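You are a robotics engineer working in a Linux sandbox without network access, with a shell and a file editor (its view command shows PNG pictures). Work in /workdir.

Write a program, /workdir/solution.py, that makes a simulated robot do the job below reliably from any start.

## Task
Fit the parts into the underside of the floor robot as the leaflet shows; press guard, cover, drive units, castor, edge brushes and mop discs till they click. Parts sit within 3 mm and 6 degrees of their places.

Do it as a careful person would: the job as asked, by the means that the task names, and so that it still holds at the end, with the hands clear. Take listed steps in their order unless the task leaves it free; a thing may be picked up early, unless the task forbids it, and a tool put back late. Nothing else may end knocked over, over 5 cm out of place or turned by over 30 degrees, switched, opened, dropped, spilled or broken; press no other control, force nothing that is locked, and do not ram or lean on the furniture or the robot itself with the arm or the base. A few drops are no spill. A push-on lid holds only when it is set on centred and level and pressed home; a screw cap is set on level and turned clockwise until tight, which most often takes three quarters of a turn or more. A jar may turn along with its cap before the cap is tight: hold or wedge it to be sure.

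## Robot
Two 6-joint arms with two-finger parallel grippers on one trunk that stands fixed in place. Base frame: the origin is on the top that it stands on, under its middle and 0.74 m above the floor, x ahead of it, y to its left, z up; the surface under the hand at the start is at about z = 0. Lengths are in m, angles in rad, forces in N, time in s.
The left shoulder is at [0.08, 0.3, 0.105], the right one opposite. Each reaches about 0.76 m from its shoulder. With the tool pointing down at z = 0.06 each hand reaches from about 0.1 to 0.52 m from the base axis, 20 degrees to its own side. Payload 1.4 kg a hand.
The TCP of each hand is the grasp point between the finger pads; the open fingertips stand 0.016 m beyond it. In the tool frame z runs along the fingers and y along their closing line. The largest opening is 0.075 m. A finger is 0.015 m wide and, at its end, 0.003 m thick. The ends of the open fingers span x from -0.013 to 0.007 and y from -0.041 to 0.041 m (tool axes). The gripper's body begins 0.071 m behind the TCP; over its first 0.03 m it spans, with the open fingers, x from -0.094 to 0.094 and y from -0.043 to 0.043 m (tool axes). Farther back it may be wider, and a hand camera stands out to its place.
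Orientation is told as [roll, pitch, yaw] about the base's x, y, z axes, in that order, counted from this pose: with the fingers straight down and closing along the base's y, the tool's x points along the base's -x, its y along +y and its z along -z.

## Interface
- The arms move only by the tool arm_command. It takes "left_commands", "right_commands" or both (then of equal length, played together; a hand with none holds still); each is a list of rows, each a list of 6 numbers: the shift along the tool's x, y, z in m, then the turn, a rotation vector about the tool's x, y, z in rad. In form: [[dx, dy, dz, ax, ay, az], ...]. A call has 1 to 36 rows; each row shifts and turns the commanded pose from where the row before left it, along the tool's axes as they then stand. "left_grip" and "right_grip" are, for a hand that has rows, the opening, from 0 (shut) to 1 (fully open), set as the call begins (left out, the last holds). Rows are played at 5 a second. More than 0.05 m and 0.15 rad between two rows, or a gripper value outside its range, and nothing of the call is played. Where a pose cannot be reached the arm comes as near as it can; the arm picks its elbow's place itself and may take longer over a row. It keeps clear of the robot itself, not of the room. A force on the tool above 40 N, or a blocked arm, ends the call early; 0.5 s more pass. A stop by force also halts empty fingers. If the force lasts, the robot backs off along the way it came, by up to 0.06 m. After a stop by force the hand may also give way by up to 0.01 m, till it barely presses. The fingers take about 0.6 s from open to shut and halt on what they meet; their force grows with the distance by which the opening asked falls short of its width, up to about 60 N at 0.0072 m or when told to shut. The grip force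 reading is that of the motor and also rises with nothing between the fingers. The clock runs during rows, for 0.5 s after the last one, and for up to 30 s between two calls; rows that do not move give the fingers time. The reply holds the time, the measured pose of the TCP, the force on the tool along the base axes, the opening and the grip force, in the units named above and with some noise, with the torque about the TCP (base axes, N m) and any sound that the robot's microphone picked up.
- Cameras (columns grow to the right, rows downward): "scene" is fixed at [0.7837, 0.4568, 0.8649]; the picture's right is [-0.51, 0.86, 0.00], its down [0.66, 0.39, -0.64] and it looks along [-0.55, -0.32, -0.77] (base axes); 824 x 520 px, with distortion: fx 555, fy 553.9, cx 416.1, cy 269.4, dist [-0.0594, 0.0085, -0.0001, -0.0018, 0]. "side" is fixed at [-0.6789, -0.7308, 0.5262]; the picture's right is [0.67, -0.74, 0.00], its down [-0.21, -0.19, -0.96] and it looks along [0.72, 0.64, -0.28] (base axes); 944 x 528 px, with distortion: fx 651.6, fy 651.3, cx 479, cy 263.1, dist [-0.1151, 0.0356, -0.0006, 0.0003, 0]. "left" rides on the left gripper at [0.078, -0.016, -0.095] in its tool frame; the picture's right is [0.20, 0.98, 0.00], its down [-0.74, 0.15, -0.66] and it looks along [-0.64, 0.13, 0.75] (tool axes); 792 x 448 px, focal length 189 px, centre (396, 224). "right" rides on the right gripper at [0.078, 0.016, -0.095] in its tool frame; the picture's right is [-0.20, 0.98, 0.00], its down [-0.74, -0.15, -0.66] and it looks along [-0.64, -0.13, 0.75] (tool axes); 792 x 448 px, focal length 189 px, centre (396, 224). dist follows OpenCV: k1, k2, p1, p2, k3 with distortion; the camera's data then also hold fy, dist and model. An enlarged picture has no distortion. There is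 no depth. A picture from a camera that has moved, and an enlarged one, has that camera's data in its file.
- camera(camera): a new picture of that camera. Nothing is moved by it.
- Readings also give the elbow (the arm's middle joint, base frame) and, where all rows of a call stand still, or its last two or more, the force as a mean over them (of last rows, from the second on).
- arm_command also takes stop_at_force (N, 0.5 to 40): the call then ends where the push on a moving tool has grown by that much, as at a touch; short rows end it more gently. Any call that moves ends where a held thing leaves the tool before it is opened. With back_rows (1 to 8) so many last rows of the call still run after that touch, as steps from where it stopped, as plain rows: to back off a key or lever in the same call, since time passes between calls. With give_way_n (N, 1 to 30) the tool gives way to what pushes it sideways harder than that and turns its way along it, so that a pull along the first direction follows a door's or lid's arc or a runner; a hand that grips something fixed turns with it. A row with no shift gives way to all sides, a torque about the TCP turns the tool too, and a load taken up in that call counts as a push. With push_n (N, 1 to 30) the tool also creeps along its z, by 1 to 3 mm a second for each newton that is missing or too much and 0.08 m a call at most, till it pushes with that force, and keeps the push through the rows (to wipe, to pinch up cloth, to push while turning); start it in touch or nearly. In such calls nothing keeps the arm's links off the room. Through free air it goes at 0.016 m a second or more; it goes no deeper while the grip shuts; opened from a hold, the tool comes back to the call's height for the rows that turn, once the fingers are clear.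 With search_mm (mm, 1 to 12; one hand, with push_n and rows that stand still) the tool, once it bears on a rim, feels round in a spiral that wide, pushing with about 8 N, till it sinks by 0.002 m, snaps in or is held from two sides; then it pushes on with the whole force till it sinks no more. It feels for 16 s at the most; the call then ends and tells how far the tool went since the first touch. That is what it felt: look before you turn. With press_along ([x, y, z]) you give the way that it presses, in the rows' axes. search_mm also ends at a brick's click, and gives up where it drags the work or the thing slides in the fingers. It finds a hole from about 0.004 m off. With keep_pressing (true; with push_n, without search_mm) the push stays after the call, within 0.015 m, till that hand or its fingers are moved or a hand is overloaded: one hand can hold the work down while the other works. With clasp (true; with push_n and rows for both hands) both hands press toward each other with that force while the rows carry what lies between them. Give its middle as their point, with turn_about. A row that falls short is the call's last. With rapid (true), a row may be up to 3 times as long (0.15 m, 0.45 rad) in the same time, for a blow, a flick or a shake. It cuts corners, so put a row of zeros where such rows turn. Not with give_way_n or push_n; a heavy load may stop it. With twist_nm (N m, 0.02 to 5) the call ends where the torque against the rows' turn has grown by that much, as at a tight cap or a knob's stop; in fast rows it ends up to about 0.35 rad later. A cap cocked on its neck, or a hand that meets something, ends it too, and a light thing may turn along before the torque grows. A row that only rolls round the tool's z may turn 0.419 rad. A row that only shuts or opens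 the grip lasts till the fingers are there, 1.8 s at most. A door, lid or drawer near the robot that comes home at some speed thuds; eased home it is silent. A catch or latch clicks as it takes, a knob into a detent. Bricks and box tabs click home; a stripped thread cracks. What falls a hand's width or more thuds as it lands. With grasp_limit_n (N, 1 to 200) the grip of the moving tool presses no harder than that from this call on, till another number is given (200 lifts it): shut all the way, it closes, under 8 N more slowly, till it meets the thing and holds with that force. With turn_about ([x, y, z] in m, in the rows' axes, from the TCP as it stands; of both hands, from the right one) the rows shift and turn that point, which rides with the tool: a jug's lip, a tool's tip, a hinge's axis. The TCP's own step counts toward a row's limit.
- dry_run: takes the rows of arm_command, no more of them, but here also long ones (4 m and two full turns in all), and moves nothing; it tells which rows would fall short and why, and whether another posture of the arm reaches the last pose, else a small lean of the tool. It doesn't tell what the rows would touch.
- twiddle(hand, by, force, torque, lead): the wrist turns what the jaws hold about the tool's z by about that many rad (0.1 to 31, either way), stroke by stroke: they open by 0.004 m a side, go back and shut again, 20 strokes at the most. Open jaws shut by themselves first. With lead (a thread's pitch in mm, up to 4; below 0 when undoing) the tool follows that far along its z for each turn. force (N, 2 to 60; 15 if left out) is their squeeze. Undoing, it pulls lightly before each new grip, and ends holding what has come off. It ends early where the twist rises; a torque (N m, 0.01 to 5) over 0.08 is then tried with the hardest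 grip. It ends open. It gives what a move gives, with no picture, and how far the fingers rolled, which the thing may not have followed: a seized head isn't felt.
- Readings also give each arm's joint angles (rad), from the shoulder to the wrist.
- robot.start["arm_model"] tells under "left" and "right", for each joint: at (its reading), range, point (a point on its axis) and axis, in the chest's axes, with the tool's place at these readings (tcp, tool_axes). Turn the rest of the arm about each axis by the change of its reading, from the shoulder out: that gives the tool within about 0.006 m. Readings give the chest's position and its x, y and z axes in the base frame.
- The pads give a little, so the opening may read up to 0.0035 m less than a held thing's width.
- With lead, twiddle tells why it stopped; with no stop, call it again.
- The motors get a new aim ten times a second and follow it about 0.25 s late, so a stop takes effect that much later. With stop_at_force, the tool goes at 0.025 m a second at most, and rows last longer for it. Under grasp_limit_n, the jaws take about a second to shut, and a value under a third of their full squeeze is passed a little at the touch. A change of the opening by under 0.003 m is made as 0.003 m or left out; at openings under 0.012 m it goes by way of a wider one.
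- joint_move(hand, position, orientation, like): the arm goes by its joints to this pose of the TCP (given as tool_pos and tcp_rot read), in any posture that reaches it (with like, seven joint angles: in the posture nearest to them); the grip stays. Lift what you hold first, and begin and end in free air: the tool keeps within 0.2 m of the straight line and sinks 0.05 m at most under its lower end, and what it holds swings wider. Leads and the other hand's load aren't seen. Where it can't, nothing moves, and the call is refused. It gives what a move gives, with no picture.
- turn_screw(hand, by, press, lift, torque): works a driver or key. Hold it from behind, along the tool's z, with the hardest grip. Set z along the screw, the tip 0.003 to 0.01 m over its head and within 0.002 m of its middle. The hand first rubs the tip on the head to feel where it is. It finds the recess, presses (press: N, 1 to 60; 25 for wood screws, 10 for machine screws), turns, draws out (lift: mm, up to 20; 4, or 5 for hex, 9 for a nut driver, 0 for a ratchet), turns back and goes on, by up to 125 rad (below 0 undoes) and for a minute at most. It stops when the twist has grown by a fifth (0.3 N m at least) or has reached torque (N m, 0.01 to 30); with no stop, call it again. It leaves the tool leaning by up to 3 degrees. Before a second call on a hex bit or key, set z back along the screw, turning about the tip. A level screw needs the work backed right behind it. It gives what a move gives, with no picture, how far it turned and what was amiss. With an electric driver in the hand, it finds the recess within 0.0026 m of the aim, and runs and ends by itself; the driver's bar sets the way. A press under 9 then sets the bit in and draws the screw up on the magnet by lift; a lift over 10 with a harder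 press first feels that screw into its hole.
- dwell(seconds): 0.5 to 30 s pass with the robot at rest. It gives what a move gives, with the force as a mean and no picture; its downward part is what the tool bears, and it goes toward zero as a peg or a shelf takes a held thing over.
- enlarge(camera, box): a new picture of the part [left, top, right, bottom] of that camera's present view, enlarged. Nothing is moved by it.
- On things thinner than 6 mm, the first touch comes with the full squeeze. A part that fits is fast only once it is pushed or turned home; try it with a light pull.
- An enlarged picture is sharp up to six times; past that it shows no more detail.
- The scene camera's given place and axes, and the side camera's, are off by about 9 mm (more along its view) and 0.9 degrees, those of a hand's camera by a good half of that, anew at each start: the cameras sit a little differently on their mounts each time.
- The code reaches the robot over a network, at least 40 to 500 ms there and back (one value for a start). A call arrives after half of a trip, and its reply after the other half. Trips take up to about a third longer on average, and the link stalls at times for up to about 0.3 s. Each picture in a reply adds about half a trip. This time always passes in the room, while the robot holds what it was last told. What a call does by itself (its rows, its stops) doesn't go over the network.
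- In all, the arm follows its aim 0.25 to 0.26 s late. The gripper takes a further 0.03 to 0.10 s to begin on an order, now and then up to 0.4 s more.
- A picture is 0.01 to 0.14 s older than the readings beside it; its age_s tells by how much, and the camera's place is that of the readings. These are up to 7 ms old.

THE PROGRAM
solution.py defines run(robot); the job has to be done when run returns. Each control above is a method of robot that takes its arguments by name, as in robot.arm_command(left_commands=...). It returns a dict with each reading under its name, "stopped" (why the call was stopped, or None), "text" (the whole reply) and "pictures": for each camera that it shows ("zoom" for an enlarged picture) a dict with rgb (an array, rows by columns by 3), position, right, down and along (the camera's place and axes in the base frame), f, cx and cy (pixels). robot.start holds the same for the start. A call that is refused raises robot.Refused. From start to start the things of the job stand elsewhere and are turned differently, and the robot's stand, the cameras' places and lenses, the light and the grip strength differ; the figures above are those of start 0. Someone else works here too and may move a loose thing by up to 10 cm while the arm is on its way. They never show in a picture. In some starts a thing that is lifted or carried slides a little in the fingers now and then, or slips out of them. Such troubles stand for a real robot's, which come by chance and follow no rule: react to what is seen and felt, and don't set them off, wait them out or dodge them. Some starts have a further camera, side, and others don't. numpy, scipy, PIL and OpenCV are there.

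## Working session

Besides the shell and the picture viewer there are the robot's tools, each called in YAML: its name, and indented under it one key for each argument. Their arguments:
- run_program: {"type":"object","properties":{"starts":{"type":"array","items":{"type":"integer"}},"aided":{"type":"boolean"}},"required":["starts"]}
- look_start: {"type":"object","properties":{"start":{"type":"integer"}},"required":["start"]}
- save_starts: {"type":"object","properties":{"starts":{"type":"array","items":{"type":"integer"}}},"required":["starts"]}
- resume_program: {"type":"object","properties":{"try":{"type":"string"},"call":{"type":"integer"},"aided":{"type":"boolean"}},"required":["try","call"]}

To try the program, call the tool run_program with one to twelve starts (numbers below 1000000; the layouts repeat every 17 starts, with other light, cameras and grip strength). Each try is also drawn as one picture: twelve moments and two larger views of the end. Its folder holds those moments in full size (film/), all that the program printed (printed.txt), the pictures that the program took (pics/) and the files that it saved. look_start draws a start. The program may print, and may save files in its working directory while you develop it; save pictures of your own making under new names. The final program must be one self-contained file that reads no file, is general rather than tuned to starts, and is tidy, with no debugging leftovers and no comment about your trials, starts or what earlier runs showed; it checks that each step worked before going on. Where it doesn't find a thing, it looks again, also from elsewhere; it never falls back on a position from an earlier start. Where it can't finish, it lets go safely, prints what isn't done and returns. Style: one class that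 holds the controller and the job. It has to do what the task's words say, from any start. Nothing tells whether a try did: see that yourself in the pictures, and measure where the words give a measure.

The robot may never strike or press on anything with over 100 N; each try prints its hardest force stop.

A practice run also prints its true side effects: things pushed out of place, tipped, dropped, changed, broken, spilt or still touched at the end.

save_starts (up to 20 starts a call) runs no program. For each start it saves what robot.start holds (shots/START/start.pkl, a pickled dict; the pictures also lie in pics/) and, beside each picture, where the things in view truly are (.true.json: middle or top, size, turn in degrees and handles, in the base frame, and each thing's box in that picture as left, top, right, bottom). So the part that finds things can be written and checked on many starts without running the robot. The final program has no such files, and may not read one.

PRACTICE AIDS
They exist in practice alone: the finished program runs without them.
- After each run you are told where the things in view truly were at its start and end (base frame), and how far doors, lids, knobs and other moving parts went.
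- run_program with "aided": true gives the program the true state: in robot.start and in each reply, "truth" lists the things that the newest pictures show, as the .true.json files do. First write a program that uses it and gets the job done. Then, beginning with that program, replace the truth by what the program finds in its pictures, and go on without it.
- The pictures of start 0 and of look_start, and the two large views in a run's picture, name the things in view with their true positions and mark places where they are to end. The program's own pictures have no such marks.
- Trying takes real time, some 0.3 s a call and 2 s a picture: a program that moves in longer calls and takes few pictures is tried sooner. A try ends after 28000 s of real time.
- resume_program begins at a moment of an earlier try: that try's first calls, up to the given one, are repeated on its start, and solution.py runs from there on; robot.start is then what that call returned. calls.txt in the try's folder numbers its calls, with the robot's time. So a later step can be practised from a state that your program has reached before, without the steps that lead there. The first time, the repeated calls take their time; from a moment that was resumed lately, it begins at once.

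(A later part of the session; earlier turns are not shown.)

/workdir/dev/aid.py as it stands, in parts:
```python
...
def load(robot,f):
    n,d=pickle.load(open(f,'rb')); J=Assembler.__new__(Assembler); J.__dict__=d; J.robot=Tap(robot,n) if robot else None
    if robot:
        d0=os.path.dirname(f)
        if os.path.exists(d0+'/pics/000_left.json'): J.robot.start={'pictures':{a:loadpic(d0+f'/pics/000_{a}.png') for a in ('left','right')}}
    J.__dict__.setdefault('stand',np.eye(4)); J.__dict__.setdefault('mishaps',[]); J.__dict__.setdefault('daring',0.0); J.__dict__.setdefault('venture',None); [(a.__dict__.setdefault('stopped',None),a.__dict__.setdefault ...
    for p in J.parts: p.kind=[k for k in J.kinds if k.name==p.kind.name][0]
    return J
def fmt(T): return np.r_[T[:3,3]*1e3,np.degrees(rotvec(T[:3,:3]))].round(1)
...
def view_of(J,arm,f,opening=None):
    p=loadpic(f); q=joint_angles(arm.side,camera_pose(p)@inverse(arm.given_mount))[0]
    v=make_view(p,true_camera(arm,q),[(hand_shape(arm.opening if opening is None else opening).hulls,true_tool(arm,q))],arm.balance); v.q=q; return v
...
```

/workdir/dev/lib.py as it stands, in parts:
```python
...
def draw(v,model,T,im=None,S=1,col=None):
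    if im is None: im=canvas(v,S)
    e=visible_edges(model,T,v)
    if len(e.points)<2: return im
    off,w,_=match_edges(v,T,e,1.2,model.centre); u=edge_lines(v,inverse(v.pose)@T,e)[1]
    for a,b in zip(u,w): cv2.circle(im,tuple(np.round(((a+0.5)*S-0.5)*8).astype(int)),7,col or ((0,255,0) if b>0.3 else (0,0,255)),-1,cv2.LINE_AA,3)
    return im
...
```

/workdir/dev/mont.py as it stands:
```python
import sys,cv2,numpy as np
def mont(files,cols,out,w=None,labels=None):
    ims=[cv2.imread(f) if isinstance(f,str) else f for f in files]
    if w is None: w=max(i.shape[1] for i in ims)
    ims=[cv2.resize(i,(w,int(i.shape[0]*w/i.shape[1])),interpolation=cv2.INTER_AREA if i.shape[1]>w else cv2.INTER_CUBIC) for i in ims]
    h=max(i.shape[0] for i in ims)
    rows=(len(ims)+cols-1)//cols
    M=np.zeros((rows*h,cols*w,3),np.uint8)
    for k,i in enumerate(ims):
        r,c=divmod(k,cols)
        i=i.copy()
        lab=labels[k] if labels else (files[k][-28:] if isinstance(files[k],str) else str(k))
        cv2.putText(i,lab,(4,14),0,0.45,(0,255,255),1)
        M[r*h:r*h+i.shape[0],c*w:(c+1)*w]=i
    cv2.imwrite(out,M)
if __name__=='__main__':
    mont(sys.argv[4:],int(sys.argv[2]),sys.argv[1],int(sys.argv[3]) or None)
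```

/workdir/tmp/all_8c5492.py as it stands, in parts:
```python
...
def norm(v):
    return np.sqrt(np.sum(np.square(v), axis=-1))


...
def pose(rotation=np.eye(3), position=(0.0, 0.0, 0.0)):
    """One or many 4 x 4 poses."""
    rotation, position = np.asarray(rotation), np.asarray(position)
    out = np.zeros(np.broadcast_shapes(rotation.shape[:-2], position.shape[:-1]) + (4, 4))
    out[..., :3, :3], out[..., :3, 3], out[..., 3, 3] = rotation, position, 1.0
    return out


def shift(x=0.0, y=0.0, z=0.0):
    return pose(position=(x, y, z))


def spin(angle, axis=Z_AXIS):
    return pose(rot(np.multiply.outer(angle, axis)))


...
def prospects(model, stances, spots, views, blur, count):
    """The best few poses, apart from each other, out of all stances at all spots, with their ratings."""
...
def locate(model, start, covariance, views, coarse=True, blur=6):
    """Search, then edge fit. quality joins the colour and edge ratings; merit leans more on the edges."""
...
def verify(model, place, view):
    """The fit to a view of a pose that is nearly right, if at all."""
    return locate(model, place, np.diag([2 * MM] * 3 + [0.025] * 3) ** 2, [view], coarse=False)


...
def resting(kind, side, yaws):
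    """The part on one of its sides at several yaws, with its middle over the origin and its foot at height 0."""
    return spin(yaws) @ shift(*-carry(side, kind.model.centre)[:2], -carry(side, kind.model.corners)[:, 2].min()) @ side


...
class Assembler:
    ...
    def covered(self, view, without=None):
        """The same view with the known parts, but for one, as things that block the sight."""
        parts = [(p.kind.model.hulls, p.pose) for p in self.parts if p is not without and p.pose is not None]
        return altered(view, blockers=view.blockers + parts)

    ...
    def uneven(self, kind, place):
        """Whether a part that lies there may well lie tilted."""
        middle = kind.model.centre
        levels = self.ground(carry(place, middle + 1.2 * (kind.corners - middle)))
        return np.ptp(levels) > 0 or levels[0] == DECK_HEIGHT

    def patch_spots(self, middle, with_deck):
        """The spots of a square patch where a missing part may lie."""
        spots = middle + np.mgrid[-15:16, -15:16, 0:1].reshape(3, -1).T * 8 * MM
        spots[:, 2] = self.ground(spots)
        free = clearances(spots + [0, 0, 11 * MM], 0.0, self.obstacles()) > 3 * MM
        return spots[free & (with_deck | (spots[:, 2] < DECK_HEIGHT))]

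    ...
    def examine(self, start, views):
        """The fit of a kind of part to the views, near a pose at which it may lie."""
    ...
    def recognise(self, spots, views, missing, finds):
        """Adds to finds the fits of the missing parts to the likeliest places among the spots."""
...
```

```bash
cd /workdir && cat dev/src/d_vision.py
```

```text
# ---------------------------------------------------------------- pictures

# Log red/green, log blue/green and log brightness of each paint, less those of the green board.
PAINT_MEANS = np.array([(0, 0, 0), (0.82, -0.37, 0.05), (-0.5, 0.79, -0.25), (-0.16, 0.45, 0.16),
                        (0.15, 0.18, 0.1), (0.175, 0.19, -0.17), (0.18, 0.15, -0.78), (0.19, 0.12, 0.5),
                        (0, 0, -0.1), (0.105, 0.135, 0.02), (0.12, 0.27, 0.45)], np.float32)
PAINT_SIGMAS = np.array([(99, 99, 99), (0.16, 0.24, 0.5), (0.3, 0.16, 0.55), (0.09, 0.07, 0.33),
                         (0.04, 0.04, 0.45), (0.035, 0.03, 0.28), (0.055, 0.05, 0.36), (0.04, 0.035, 0.42),
                         (0.035, 0.035, 0.35), (0.04, 0.05, 0.22), (0.09, 0.12, 0.4)], np.float32)
PAINT_COVERS = np.where(np.arange(len(PAINT_MEANS)) == PRINT, 0.2, 1.0)
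TINT_AXES = np.array([(1, 0, 1 / 3), (-1, -1, 1 / 3), (0, 1, 1 / 3)], np.float32)


def tint(colours):
    return np.log(colours.astype(np.float32) + 8) @ TINT_AXES


def likeness(tints, paints):
    return (1 + np.sum(((tints - PAINT_MEANS[paints]) / PAINT_SIGMAS[paints]) ** 2, -1) / 12) ** -3


def board_tint(pictures):
    """The tint of the green board in one camera's pictures, or None if it does not show."""
    tints = np.concatenate([tint(cv2.blur(p["rgb"], (5, 5))[::4, ::4]).reshape(-1, 3) for p in pictures])
    green = tints[(tints[:, 0] + tints[:, 1] < -0.24) & (tints[:, :2] < -0.02).all(1)]
    return np.median(green, 0) if len(green) > 200 else None


def camera_pose(picture):
    axes = np.stack([picture["right"], picture["down"], picture["along"]], 1)
    return pose(Rotation.from_matrix(axes).as_matrix(), picture["position"])


def make_view(picture, place, blockers=(), balance=None):
    """A picture taken from place. blockers: (hulls, pose) pairs that stand in front of things."""
    return Record(image=cv2.GaussianBlur(picture["rgb"], (0, 0), 0.7), pose=place, f=picture["f"],
                  middle=np.array([picture["cx"], picture["cy"]]) - 0.5, blockers=list(blockers),
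                  balance=balance, cache={})


def altered(view, **changes):
    return Record(**{**vars(view), **changes})


def pixels(view, local):
    """Pixels of points in the camera's axes, and which of them lie in the picture."""
    spots = local[..., :2] / np.maximum(local[..., 2:], 0.01) * view.f + view.middle
    height, width = view.image.shape[:2]
    inside = (spots > 3).all(-1) & (spots[..., 0] < width - 4) & (spots[..., 1] < height - 4)
    return spots, inside & (local[..., 2] > 0.02)


def blocked(view, points):
    out = np.zeros(len(points), bool)
    for hulls, place in view.blockers:
        out |= hidden(points, view.pose[:3, 3], hulls, place)
    return out


def visible_edges(model, place, view, most=400):
    edges = outline(model, carry(inverse(place), view.pose[:3, 3]))
    world = carry(place, edges.points)
    keep = np.flatnonzero(pixels(view, carry(inverse(view.pose), world))[1])
    keep = keep[~blocked(view, world[keep])]
    keep = keep[np.linspace(0, len(keep) - 1, min(most, len(keep))).astype(int)]
    return Record(**{key: value[keep] for key, value in vars(edges).items()})


def edge_lines(view, relative, edges):
    """Edge points in the camera's axes, their pixels and their normals in the picture."""
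    local = carry(relative, edges.points)
    way = edges.tangents @ np.swapaxes(relative[..., :3, :3], -1, -2)
    way = unit(way[..., :2] * local[..., 2:] - local[..., :2] * way[..., 2:])
    return local, pixels(view, local)[0], way[..., ::-1] * [-1, 1]


def edge_candidates(view, spots, normals, edges, reach):
    """Offsets and strengths of the brightness steps along each edge point's normal."""
    steps = np.arange(-reach - 3, reach + 4)
    line = spots[:, None] + steps[:, None] * normals[:, None]
    aside = (normals[:, ::-1] * [1.5, -1.5])[:, None]
    profile = sum(cv2.remap(view.image, (line + k * aside).astype(np.float32), None, cv2.INTER_LINEAR,
                            borderMode=cv2.BORDER_REPLICATE).astype(np.float32) for k in (-1, 0, 1)) / 3
    change = profile[:, 3:-1] - profile[:, 1:-3]
    size = norm(change)
    before, here, after = size[:, :-2], size[:, 1:-1], size[:, 2:]
    strength = here / (norm(profile[:, 3:-3]) + 25)
    peak = (here >= before) & (here > after) & (strength > 0.04)
    peak &= change[:, 1:-1].sum(2) * edges.step[:, None] >= 0
    offsets = steps[3:-3] + 0.5 * (before - after) / np.minimum(before - 2 * here + after, -1e-6)
    strength = np.where(peak, np.minimum(strength / 0.2, 1.0), 0.0)
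    if view.balance is not None:
        for side, colours in enumerate((profile[:, :-6], profile[:, 6:])):
            strength *= 0.2 + 0.8 * likeness(tint(colours) - view.balance, edges.paints[:, side, None])
    return np.where(peak, offsets, 0.0), strength


def match_edges(view, place, edges, blur, pivot):
    """For each edge point: how far its edge is off (pixels), how sure, and the Jacobian."""
    relative = inverse(view.pose) @ place
    local, spots, normals = edge_lines(view, relative, edges)
    offsets, strength = edge_candidates(view, spots, normals, edges, int(2.5 * blur + 2))
    chance = strength * np.exp(-0.5 * (offsets / blur) ** 2)
    rows, best = np.arange(len(spots)), chance.argmax(1)
    slope = np.c_[normals, -np.sum(normals * local[:, :2], 1) / local[:, 2]] * view.f / local[:, 2:]
    slope = slope @ view.pose[:3, :3].T
    lever = (edges.points - pivot) @ place[:3, :3].T
    return offsets[rows, best], chance[rows, best] / (chance.sum(1) + 0.1), np.c_[slope, cross(lever, slope)]


def refine(model, place, views, prior, blurs=(4, 3, 2, 1.5, 1, 1), anchor=None):
    """Fits the model's edges to the views. prior: information about the step from anchor."""
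    anchor = place if anchor is None else anchor
    found = Record(pose=place, support=0.0, count=0, information=prior)
    for stage, blur in enumerate(blurs):
        if stage % 3 == 0:
            seen = [(view, edges) for view in views
                    for edges in [visible_edges(model, found.pose, view)] if len(edges.points) > 5]
        if not seen:
            break
        weights = np.concatenate([edges.weight for _, edges in seen])
        for _ in range(2):
            offset, sure, jacobian = map(np.concatenate, zip(*(
                match_edges(view, found.pose, edges, blur, model.centre) for view, edges in seen)))
            scaled = jacobian.T * (sure * weights / (2.0 * blur ** 2))
            information = scaled @ jacobian + prior
            step = np.linalg.solve(information, scaled @ offset + prior @ gap(found.pose, anchor, model.centre))
            found = Record(pose=nudge(found.pose, step, model.centre), count=len(sure),
                           support=np.average(sure, weights=weights), information=information)
    return found


def view_tints(view):
    if "tints" not in view.cache:
        view.cache["tints"] = tint(cv2.GaussianBlur(view.image, (0, 0), 1.2)) - view.balance
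    return view.cache["tints"]


def edge_distances(view):
    """For eight directions, each pixel's distance to the nearest edge that faces that way."""
    if "distances" not in view.cache:
        smooth = cv2.GaussianBlur(np.log(view.image.astype(np.float32) + 20), (0, 0), 0.9)
        dx, dy = cv2.Sobel(smooth, -1, 1, 0), cv2.Sobel(smooth, -1, 0, 1)
        xx, yy, xy = (np.einsum("ijk,ijk->ij", a, b) for a, b in ((dx, dx), (dy, dy), (dx, dy)))
        angle, size = 0.5 * np.arctan2(2 * xy, xx - yy), 1000 * np.sqrt(np.hypot(xx - yy, 2 * xy))
        thin = cv2.Canny(*((size * f(angle)).astype(np.int16) for f in (np.cos, np.sin)), 170, 300, L2gradient=True)
        sector = np.where(thin > 0, np.floor(angle * 8 / np.pi).astype(np.int8) % 8, -1)
        away = [cv2.distanceTransform(((sector != k) & (sector != (k - 1) % 8)).astype(np.uint8), cv2.DIST_L2, 3)
                for k in range(8)]
        view.cache["distances"] = (3 * np.minimum(away, 85)).astype(np.uint8)
    return view.cache["distances"]


def visible_skin(model, place, view, most=80):
    eye = carry(inverse(place), view.pose[:3, 3])
    keep = np.flatnonzero(np.sum(unit(eye - model.skin) * model.skin_normals, 1) > 0.2)
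    keep = keep[np.linspace(0, len(keep) - 1, min(most, len(keep))).astype(int)]
    keep = keep[~hidden(model.skin[keep], eye, model.hulls) & ~blocked(view, carry(place, model.skin[keep]))]
    return model.skin[keep], model.skin_paints[keep]


def rate_colours(model, middle, poses, views, most=80, fussy=False):
    """How well the colours in the views bear out poses that lie around middle. fussy: each paint has to show."""
    total, count = np.zeros((2, len(poses), len(PAINT_MEANS)))
    for view in views:
        points, paints = visible_skin(model, middle, view, most)
        spots, inside = pixels(view, carry((inverse(view.pose) @ poses).astype(np.float32), points))
        x, y = np.moveaxis(np.rint(spots * inside[..., None]).astype(int), -1, 0)
        which = np.eye(len(PAINT_MEANS))[paints]
        total += (likeness(view_tints(view)[y, x], paints) * inside) @ which
        count += inside @ which
    total = np.minimum(total / PAINT_COVERS, count)
    worst = np.sqrt(((total + 1) / (count + 1)).min(1)) if fussy else 1.0
    return worst * total.sum(1) / (0.7 * count.sum(1) + 0.3 * count.sum(1).max() + 4)


def rate_edges(model, middle, poses, views, blur):
    """How well the edges in the views bear them out, to within blur (m)."""
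    total, count = np.zeros((2, len(poses)))
    for view in views:
        edges = visible_edges(model, middle, view, 120)
        local, spots, normals = edge_lines(view, (inverse(view.pose) @ poses).astype(np.float32), edges)
        inside = pixels(view, local)[1]
        x, y = np.moveaxis(np.rint(spots * inside[..., None]).astype(int), -1, 0)
        sector = np.rint(np.arctan2(normals[..., 1], normals[..., 0]) * 8 / np.pi).astype(int) % 8
        off = edge_distances(view)[sector, y, x] / 3 / (1 + blur * view.f / np.maximum(local[..., 2], 0.02))
        total += (np.exp(-0.5 * off ** 2) * inside) @ edges.weight
        count += inside @ edges.weight
    return total / (0.7 * count + 0.3 * count.max() + 4)


def rate(model, middle, poses, views, blur):
    return rate_colours(model, middle, poses, views), rate_edges(model, middle, poses, views, blur)


def prospects(model, stances, spots, views, blur, count):
    """The best few poses, apart from each other, out of all stances at all spots, with their ratings."""
    if not len(spots):
        return []
    views = [altered(view, blockers=[]) for view in views]
    middle, places = shift(*spots.mean(0)), pose(position=spots)
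    colours = np.max([rate_colours(model, middle @ stance, places @ stance, views, 30, fussy=True)
                      for stance in stances[::len(stances) // 10 + 1]], 0)
    places = places[np.argsort(-colours)[:200]] if colours.max() > 0.1 else places[:0]
    found = []
    if len(places):
        scores = np.array([np.prod(rate(model, middle @ stance, places @ stance, views, blur), 0) for stance in stances])
        for _ in range(count):
            stance, place = np.unravel_index(scores.argmax(), scores.shape)
            found.append((places[place] @ stances[stance], scores[stance, place]))
            alike = norm(gap(stances[stance], stances)[:, 3:]) < 0.5
            scores[np.ix_(alike, norm(places[:, :3, 3] - places[place, :3, 3]) < 0.025)] = 0.0
    return found


def anneal(model, start, covariance, views, rounds=6, count=160):
    """The best pose that a shrinking random search around start comes upon, and its rating."""
    random = np.random.default_rng(0)
    scale = np.r_[1, 1, 1, [0.6 * model.radius] * 3]
    precision = np.linalg.inv(covariance)
    mean, spread_now = np.zeros(6), covariance
    for _ in range(rounds):
        steps = mean + np.vstack([np.zeros(6), random.multivariate_normal(np.zeros(6), spread_now, count)])
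        blur = max(0.3 * norm(np.sqrt(np.diag(spread_now)) * scale), 0.7 * MM)
        poses = nudge(start, steps, model.centre)
        score = np.mean(rate(model, poses[0], poses, views, blur), 0)
        order = np.argsort(0.003 * np.sum(steps @ precision * steps, 1) - score)[:count // 12]
        mean = np.average(steps[order], 0, np.arange(len(order), 0, -1) ** 2)
        spread_now = 0.7 * np.cov(steps[order].T) + 0.15 * spread_now
    return Record(pose=poses[order[0]], score=score[order[0]])


def locate(model, start, covariance, views, coarse=True, blur=6):
    """Search, then edge fit. quality joins the colour and edge ratings; merit leans more on the edges."""
    guess = anneal(model, start, covariance, views).pose if coarse else start
    found = refine(model, guess, views, np.linalg.inv(covariance), np.minimum((6, 4, 3, 2, 1.5, 1, 1), blur), start)
    found.colour, found.edge = (float(r[0]) for r in rate(model, found.pose, found.pose[None], views, 0.4 * MM))
    found.quality = np.sqrt(found.colour) * found.edge
    found.merit = found.quality * found.edge
    return found


def verify(model, place, view):
    """The fit to a view of a pose that is nearly right, if at all."""
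    return locate(model, place, np.diag([2 * MM] * 3 + [0.025] * 3) ** 2, [view], coarse=False)
```

```bash
cd /workdir/runs/033_start220/pics && python ../../../dev/mont.py ../../../tmp/m.png 2 792 093_zoom.png 099_zoom.png 262_zoom.png 265_zoom.png
```

```text
(no output)
```

View /workdir/tmp/m.png

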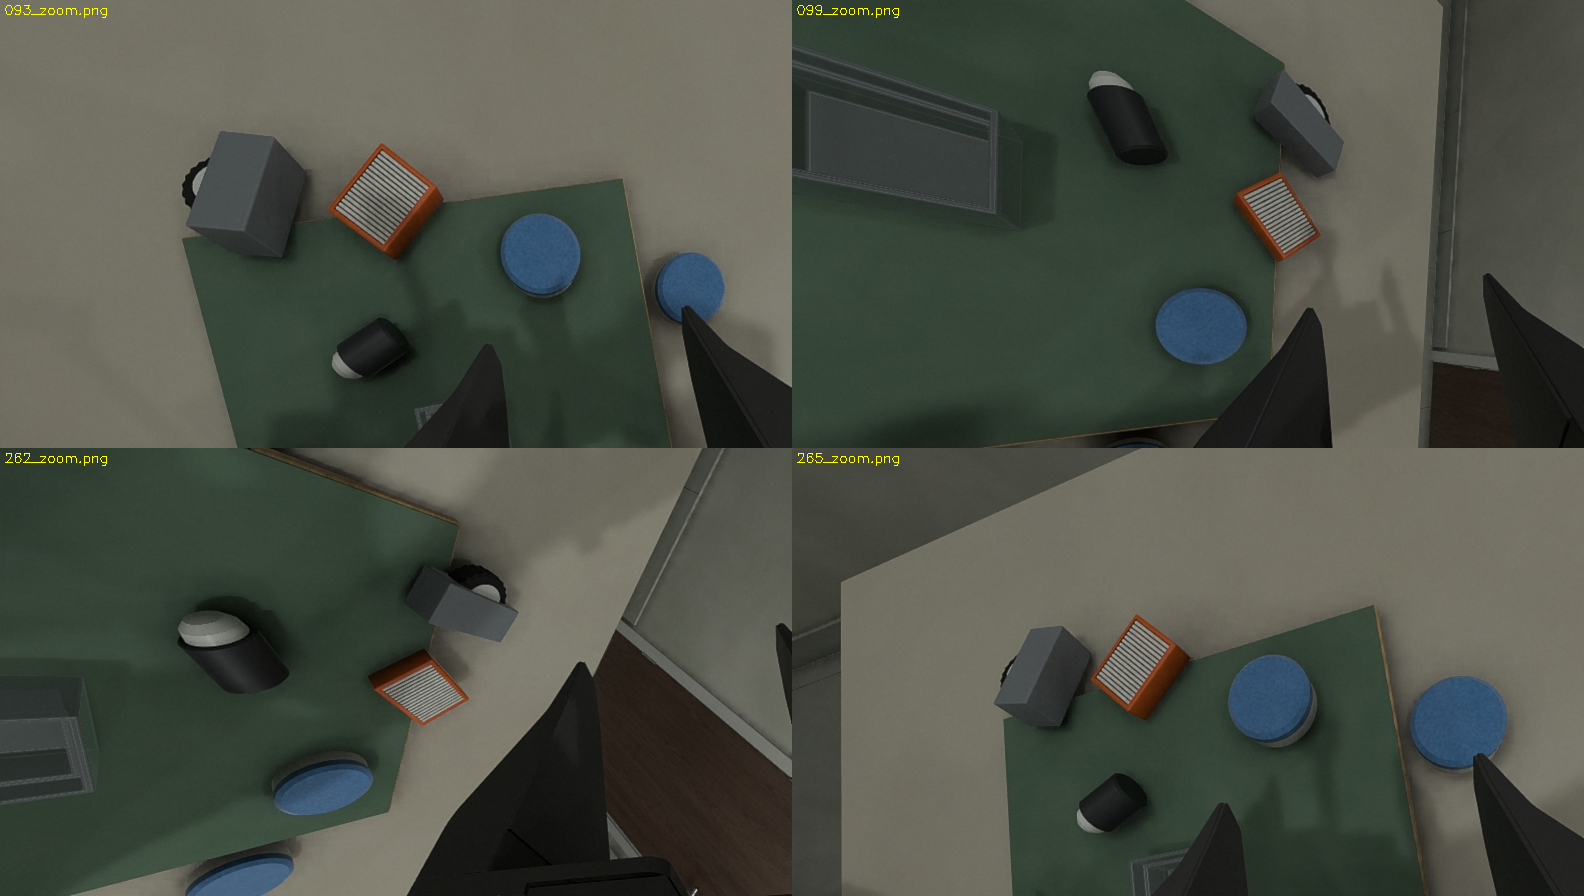

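```bash
cd /workdir/dev && cat > t.py <<'E'
from aid import *
run='../runs/033_start220'
J=load(None,run+'/c349.pkl'); arm=J.arms[1]
print('board',fmt(J.board),'deck',fmt(J.deck))
for p in J.parts:
    if p.pose is not None and p.pose[1,3]<-.4: print(p.kind.name,fmt(p.pose))
k=J.kinds[7]
for fs in (('093','099'),('262','265')):
    views=[J.covered(view_of(J,arm,f'{run}/pics/{f}_zoom.png',.075)) for f in fs]
    spots=J.patch_spots(np.array([.33,-.59,0]),False)
    stances=resting(k,np.eye(4),np.arange(18)*np.pi/18)
    for start,score in prospects(k.sketch,stances,spots,views,4*MM,3):
        f=J.examine(Record(kind=k,pose=start),views)
        print(fmt(start),round(score,2),J.uneven(k,start),fmt(f.pose),f.quality)
    for z in (0,.012):
        st=shift(.351,-.617,z)@spin(np.radians(42))
        f=locate(k.model,st,np.diag([.01,.01,.005,.1,.1,.2])**2,views); print(z,fmt(f.pose),f.colour,f.edge)
    print(np.sort(norm(spots[:,:2]-f.pose[:2,3]))[:3], spots[norm(spots[:,:2]-f.pose[:2,3])<.012].round(3))
E
python t.py
```

```text
board [ 329.8 -233.1    0.     0.     0.   -89.9] deck [ 340.2 -234.6   74.    -0.    -0.   -90.2]
drive unit [ 416.2 -638.2   17.5   23.4   89.9   -7.6]
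drive unit [ 432.4 -438.    23.9  -27.6   80.4   29.9]
castor [ 327.8 -644.6   21.4   47.4   97.4   95. ]
dust box [ 326.  -446.     9.8   -1.2    1.1   90.4]
mop disc [ 244.8 -571.    13.2    0.3   -0.2   -0.6]
mop disc [ 131.5 -530.6   -0.4    0.1   -1.    -1.3]
[ 370. -614.   12.    0.    0.  140.] 0.14 True [ 353.6 -621.7    2.7   16.8  -15.3  133.8] 0.4706761059149198
[ 362. -638.    0.    0.    0.  120.] 0.14 True [ 356.7 -627.5   -8.1   17.1   -8.8  130.2] 0.49114468582305193
[ 330. -654.    0.    0.    0.   50.] 0.14 True [ 347.3 -631.4    2.6   -2.4   -5.1   44.2] 0.7290188971670006
0 [ 346.1 -626.4    9.2   -1.6   -1.2   42.4] 0.6548906831364882 0.9166524321512969
0.012 [ 346.  -626.3    9.3   -1.6   -1.2   42.4] 0.6561496398950878 0.9150224942944186
[0.01 0.02 0.02] []
[ 354. -646.    0.    0.    0.  130.] 0.15 True [ 343.8 -634.2    8.1   13.2   -4.   129.4] 0.3561815168058808
[ 362. -638.    0.    0.    0.   30.] 0.14 True [ 360.7 -636.3   -4.2   -0.    -1.1   43. ] 0.2831424274296253
[ 338. -614.   12.    0.    0.   40.] 0.13 True [ 345.8 -623.8   14.2    0.6    0.3   41.6] 0.6914315594853311
0 [ 345.5 -623.8   13.3    1.6    1.5   41.4] 0.5283945566415786 0.9200270113338402
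0.012 [ 346.  -624.    13.8   -0.1    0.6   41.5] 0.5720205090443293 0.9337944344158697
[0.01 0.02 0.02] []
```

```bash
cd /workdir && awk '/checkpoint c349/{exit} {print}' runs/033_start220/log.txt | grep -E "confirm|found" | cut -c1-120; cd dev; cat > t.py <<'E'
from aid import *
run='../runs/033_start220'
J=load(None,run+'/c349.pkl'); arm=J.arms[1]
castor=[p for p in J.parts if p.kind.name=='castor'][0]; false=castor.pose; k=castor.kind
J=load(None,run+'/c62.pkl'); arm=J.arms[1]; k=J.kinds[5]
views=[J.covered(view_of(J,arm,f'{run}/pics/{f}_zoom.png',.075)) for f in ('093','099')]
ims=[]
for v in views:
    f=verify(k.model,false,v); print(fmt(f.pose),f.colour,f.edge,f.quality); ims.append(draw(v,k.model,f.pose))
cv2.imwrite('../tmp/m.png',np.hstack(ims))
spots=J.patch_spots(np.array([.33,-.59,0]),False); finds=[]
J.recognise(spots,views,J.parts,finds)
for f in finds: print(f.kind.name,fmt(f.pose),round(f.quality,2))
E
python t.py
```

```text
    confirm q 0.56 c 0.53 e 0.77 s 0.71 n 281 [ 1.6  2.4  2.5 -1.6  3.4  0.4]
>> 349 found edge brush [296. 133.   9.] 3 0.74
>> 349 found edge brush [193. 110.   9.] 3 0.74
>> 349 found mop disc [ 245. -571.   13.] 0 0.73
>> 349 found roller guard [371.  32.   6.] 1 0.69
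>> 349 found drive unit [ 416. -638.   18.] 93 0.67
>> 349 found dust box [ 326. -446.   10.] 1 0.67
>> 349 found battery [296.  45.  13.] 2 0.66
>> 349 found mop disc [ 132. -531.   -0.] 1 0.66
>> 349 found drive unit [ 432. -438.   24.] 84 0.65
>> 349 found battery cover [138. -36.  12.] 14 0.61
>> 349 found brush roller [491. 103.   9.] 18 0.57
>> 349 found castor [ 328. -645.   21.] 91 0.56
>> 349 TROUBLE a filter was not found
[ 329.9 -645.5   22.8   46.4   98.7   96. ] 0.58182798337657 0.7657396003042293 0.5840881694327893
[ 330.  -646.2   22.9   47.9   97.9   94.4] 0.6368039734661579 0.6324717276610717 0.5047124281585571
castor [ 358.9 -534.3   24.3   56.1   88.2   86.8] 0.53
mop disc [ 245.5 -571.5   13.6    0.2   -0.1   -0.5] 0.73
castor [ 328.9 -646.2   20.9   67.2   97.2  105.3] 0.54
castor [ 361.6 -606.8   33.9   89.6  -38.8  -39.7] 0.5
drive unit [ 417.6 -638.9   17.3   23.3   89.7   -8.6] 0.65
castor [ 341.  -628.2   15.3  -11.8  -11.2   -0. ] 0.39
filter [ 346.1 -626.9    8.6   -2.3    0.1   41.7] 0.75
brush roller [ 396.4 -589.9   18.5    8.   -12.3  -74.9] 0.11
brush roller [ 393.8 -588.9   14.8   -1.8    3.4  -74.1] 0.0
brush roller [ 344.3 -542.2   22.5   -4.9    1.    97.5] 0.0
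drive unit [ 326.9 -461.4   12.9    1.8   -2.4  133.1] 0.0
drive unit [ 304.5 -448.    27.2   27.7   88.8  -23.9] 0.0
edge brush [ 311.7 -610.9    8.1   22.2   15.6   -0.1] 0.19
battery [ 335.6 -459.3   31.9   68.8  -69.8  -70. ] 0.0
battery [ 403.  -634.3   -5.5    9.8   10.7   58.2] 0.0
castor [ 305.2 -648.    -0.     0.     2.    -4.6] 0.0
castor [ 382.9 -662.5   -0.2   -0.7    0.2    2.8] 0.0
battery [ 419.7 -641.    11.6   61.3  -82.7  -91.3] 0.0
dust box [ 323.1 -465.2   11.1   -0.1    0.2   90.8] 0.0
edge brush [ 334.7 -587.9    9.7   26.1   25.    -2.3] 0.0
```

View /workdir/tmp/m.png

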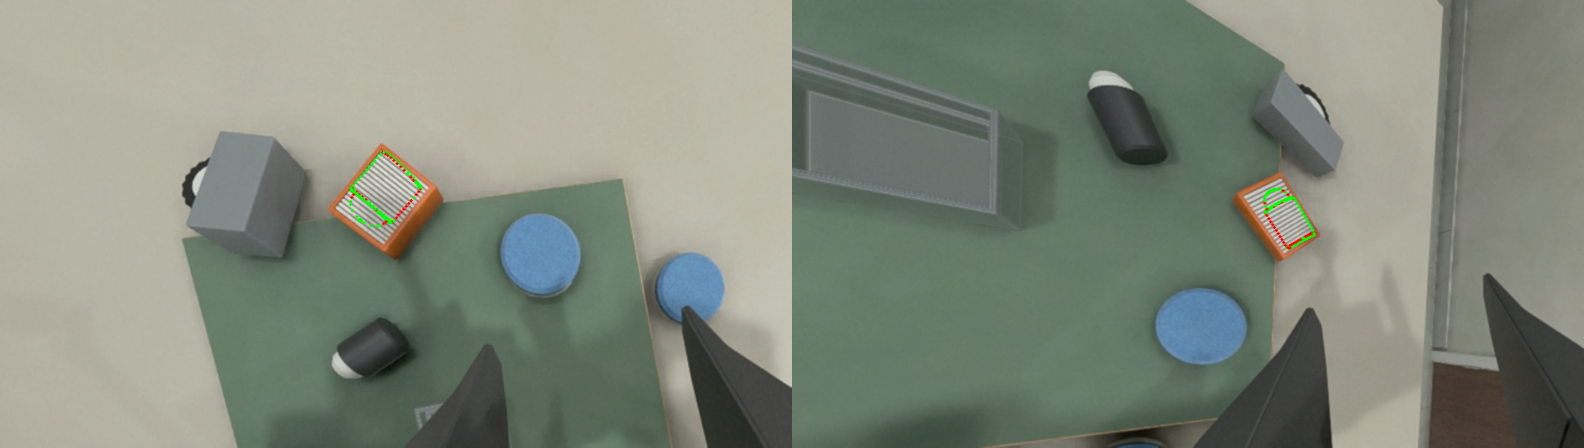

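```bash
cd /workdir && cat dev/src/c_models.py && sed -n 1,12p dev/src/b_shapes.py && python - <<'E'
import glob,re,collections,numpy as np
D=collections.defaultdict(list)
for f in glob.glob('runs/02[89]*/log.txt')+glob.glob('runs/033*/log.txt'):
    for l in open(f):
        m=re.match(r'>> \d+ found (.*) \[(.*)\] (\d+) ([\d.]+)',l)
        if m: D[m.group(1)].append(float(m.group(4)))
for k,v in D.items(): print(k,len(v),np.percentile(v,[0,10,50,90]).round(2))
E
```

```text
# ---------------------------------------------------------------- the things of the job

ALONG_X, LEANING = spin(np.pi / 2, Y_AXIS), spin(np.radians(66), X_AXIS)
DECK_HEIGHT, BOARD_HEIGHT, BOARD_HALF = 74 * MM, 12 * MM, np.array([0.39, 0.16])
POCKETS = {"battery": [(71.65, 37.7, 0, 68)], "roller": [(148.7, 33.75, 0, -2)],
           "dust box": [(66.9, 52.95, 0, -80)], "drive unit": [(29.65, 71.6, x, -4) for x in (108, -108)]}


def deck_shape():
    """The floor robot's underside; x runs along the roller bay and y toward the castor."""
    pieces = [wire(oblong(length, width, 0, x, y), step=1)
              for pockets in POCKETS.values() for length, width, x, y in pockets]
    pieces.append(wire(circle(14.78, 0, 0, 116), step=1))
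    for side in (1, -1):
        pieces += [wire(circle(2.9, 0.1, side * 127 * np.cos(a), 127 * np.sin(a), 10), step=-1)
                   for a in np.radians([64, 22, -25, -75])]
        pieces += [wire(oblong(12.15, 14.1, 0.1, side * 32, 111), step=-1),
                   lathe([(7.6, 0), (7.6, 9.7)], [NONE, WHITE, WHITE], side * 69, -82, 16),
                   lathe([(5.0, 0), (5.0, 9.4)], NONE, side * 84, 83, 10)]
    return shape(*pieces, lathe([(136.55, -18.8), (136.55, -1.05), (135.85, -0.05)],
                                [WHITE, NONE, NONE, NONE], sides=96, spacing=9),
                 patch([circle(r, sides=24) for r in (45, 90, 115, 130)], SLATE),
                 patch(circle(152, -62, sides=48), GREEN))


def disc_shape():
    return shape(wire(circle(136, sides=72), step=1), patch([circle(r, sides=24) for r in (45, 90, 115, 128)], SLATE))


def board_shape():
    return shape(wire(oblong(774, 314, 12), spacing=8),
                 patch([oblong(x, y, 12) for x in (400, 560, 750) for y in (60, 180, 295)], GREEN))


def leaflet_shape():
    """The leaning sheet; its foot runs along x and it leans toward y."""
    return shape(solid([carry(LEANING, oblong(420, 290, z, y=145)) for z in (-2, 0)], WHITE, spacing=10))


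def roller_shape(vanes=True):
    pieces = [block(12, 32.55, 0, 21.9, GREY, x=x, bevel=1.5, spacing=2.0) for x in (67.9, -67.9)]
    core = [(11.8, -62), (11.8, 62)] if vanes else [(13.5, x) for x in (-62, -31, 0, 31, 62)]
    pieces.append(lathe(core, [NONE] + [ORANGE] * (len(core) - 1) + [NONE], sides=16,
                        place=shift(z=16.2) @ ALONG_X, edges=not vanes))
    for number, half in product(range(-2, 3), (-1, 1)) if vanes else ():
        stations = np.sort(half * np.linspace(0, 59.1, 4))
        angles = np.radians(54.6 + 60 * number - 33.8 * np.abs(stations) / 59.1)
        rings = [carry(shift(z=16.2) @ spin(-a, X_AXIS) @ ALONG_X, oblong(4.3, 3.2, x, x=-13))
                 for x, a in zip(stations, angles)]
        pieces.append(solid(rings, BLACK if number % 2 else WHITE, spacing=10, opaque=False))
    return shape(*pieces)


def frame_shape(outer, inner, height, paint, bevel, inside=NONE):
    """A body whose top is a rim around an opening."""
    body = block(*outer, 0, height, [NONE, paint, NONE], bevel=bevel)
    rim = wire(oblong(*np.add(outer, inner) / 2, height), spacing=10)["points"] / MM
    middle = [oblong(*np.multiply(inner, share), height - 1) for share in (0.25, 0.5, 0.75)]
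    return shape(body, wire(oblong(*inner, height)), patch(rim, paint),
                 *([patch(middle, inside)] if inside else []))


def battery_shape():
    label = np.array(list(product(np.linspace(-26, 26, 16), (-8.5, 8.5), [0])))
    return shape(block(70.4, 36.6, 0, 32, NAVY, bevel=1.0), patch(label + [0, 0, 32], PRINT), patch(label, NAVY, -Z_AXIS))


def drive_shape():
    axle = shift(z=29) @ ALONG_X
    hubs = [piece for side in (1, -1) for piece in (
        wire(carry(axle, circle(15.1, side * 9.1)), side * X_AXIS),
        patch([(side * 9.1, y, 38) for y in (-8, -3, 3, 8)], WHITE, side * X_AXIS),
        patch([(side * 9.1, 19 * np.sin(a), 29 + 19 * np.cos(a)) for a in np.linspace(-1.1, 1.1, 7)],
              BLACK, side * X_AXIS))]
    return shape(block(28.8, 70.7, 0, 33.8, GREY, bevel=1.3), *hubs,
                 lathe([(23.5, -9), (23.5, 9)], [NONE, BLACK, NONE], place=axle, edges=False))


def castor_shape():
    return shape(lathe([(13.05, 0), (14.45, 1.4), (14.45, 33.3), (13.45, 34.3)], BLACK),
                 lathe([(11.6, 34.3), (10.9, 39.45), (8.5, 43.5), (4.7, 45.8), (0.5, 46.5)], WHITE))


def brush_shape():
    return shape(lathe([(12.1, 0), (12.1, 20.1), (10.05, 22.1)], ORANGE, spacing=2.0))


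def mop_shape():
    return shape(lathe([(28.1, 0.5), (28.6, 11.9), (28.6, 17.9), (25.6, 20.9)], [WHITE, WHITE, SKY, SKY, SKY]))


def hand_shape(opening):
    """What the hand's own camera sees of the fingers and their rail, a little oversize."""
    def section(side, z, back, thickness):
        return oblong(6.5 - back, thickness + 2.5, z, (6.5 + back) / 2, side * (opening / MM + thickness) / 2)

    stations = [(-100, -75, 27), (-48, -64, 27), (-12, -30, 8.5), (17.5, -5, 2.5)]
    return shape(block(100, 130, -110, -60, BLACK, x=-44), *(
        solid([section(side, *station) for station in part], BLACK, edges=False)
        for side in (1, -1) for part in (stations[:3], stations[2:])))


# ---------------------------------------------------------------- shapes (built in mm, kept in m)

NONE, ORANGE, NAVY, SKY, GREY, SLATE, BLACK, WHITE, GREEN, CLEAR, PRINT = range(11)


def spread(starts, ends, spacing):
    """Evenly spaced points on segments, and the segment of each."""
    counts = np.maximum(1, np.round(norm(ends - starts) / spacing)).astype(int)
    which = np.repeat(np.arange(len(counts)), counts)
    share = np.concatenate([(np.arange(n) + 0.7) / (n + 0.4) for n in counts])
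roller guard 32 [0.64 0.73 0.76 0.79]
mop disc 63 [0.56 0.63 0.7  0.76]
castor 35 [0.56 0.58 0.68 0.73]
battery 41 [0.56 0.59 0.65 0.73]
filter 30 [0.64 0.67 0.71 0.74]
edge brush 65 [0.59 0.64 0.71 0.75]
battery cover 36 [0.58 0.62 0.7  0.8 ]
drive unit 71 [0.56 0.59 0.66 0.74]
dust box 33 [0.56 0.58 0.66 0.73]
brush roller 36 [0.57 0.57 0.57 0.6 ]
```

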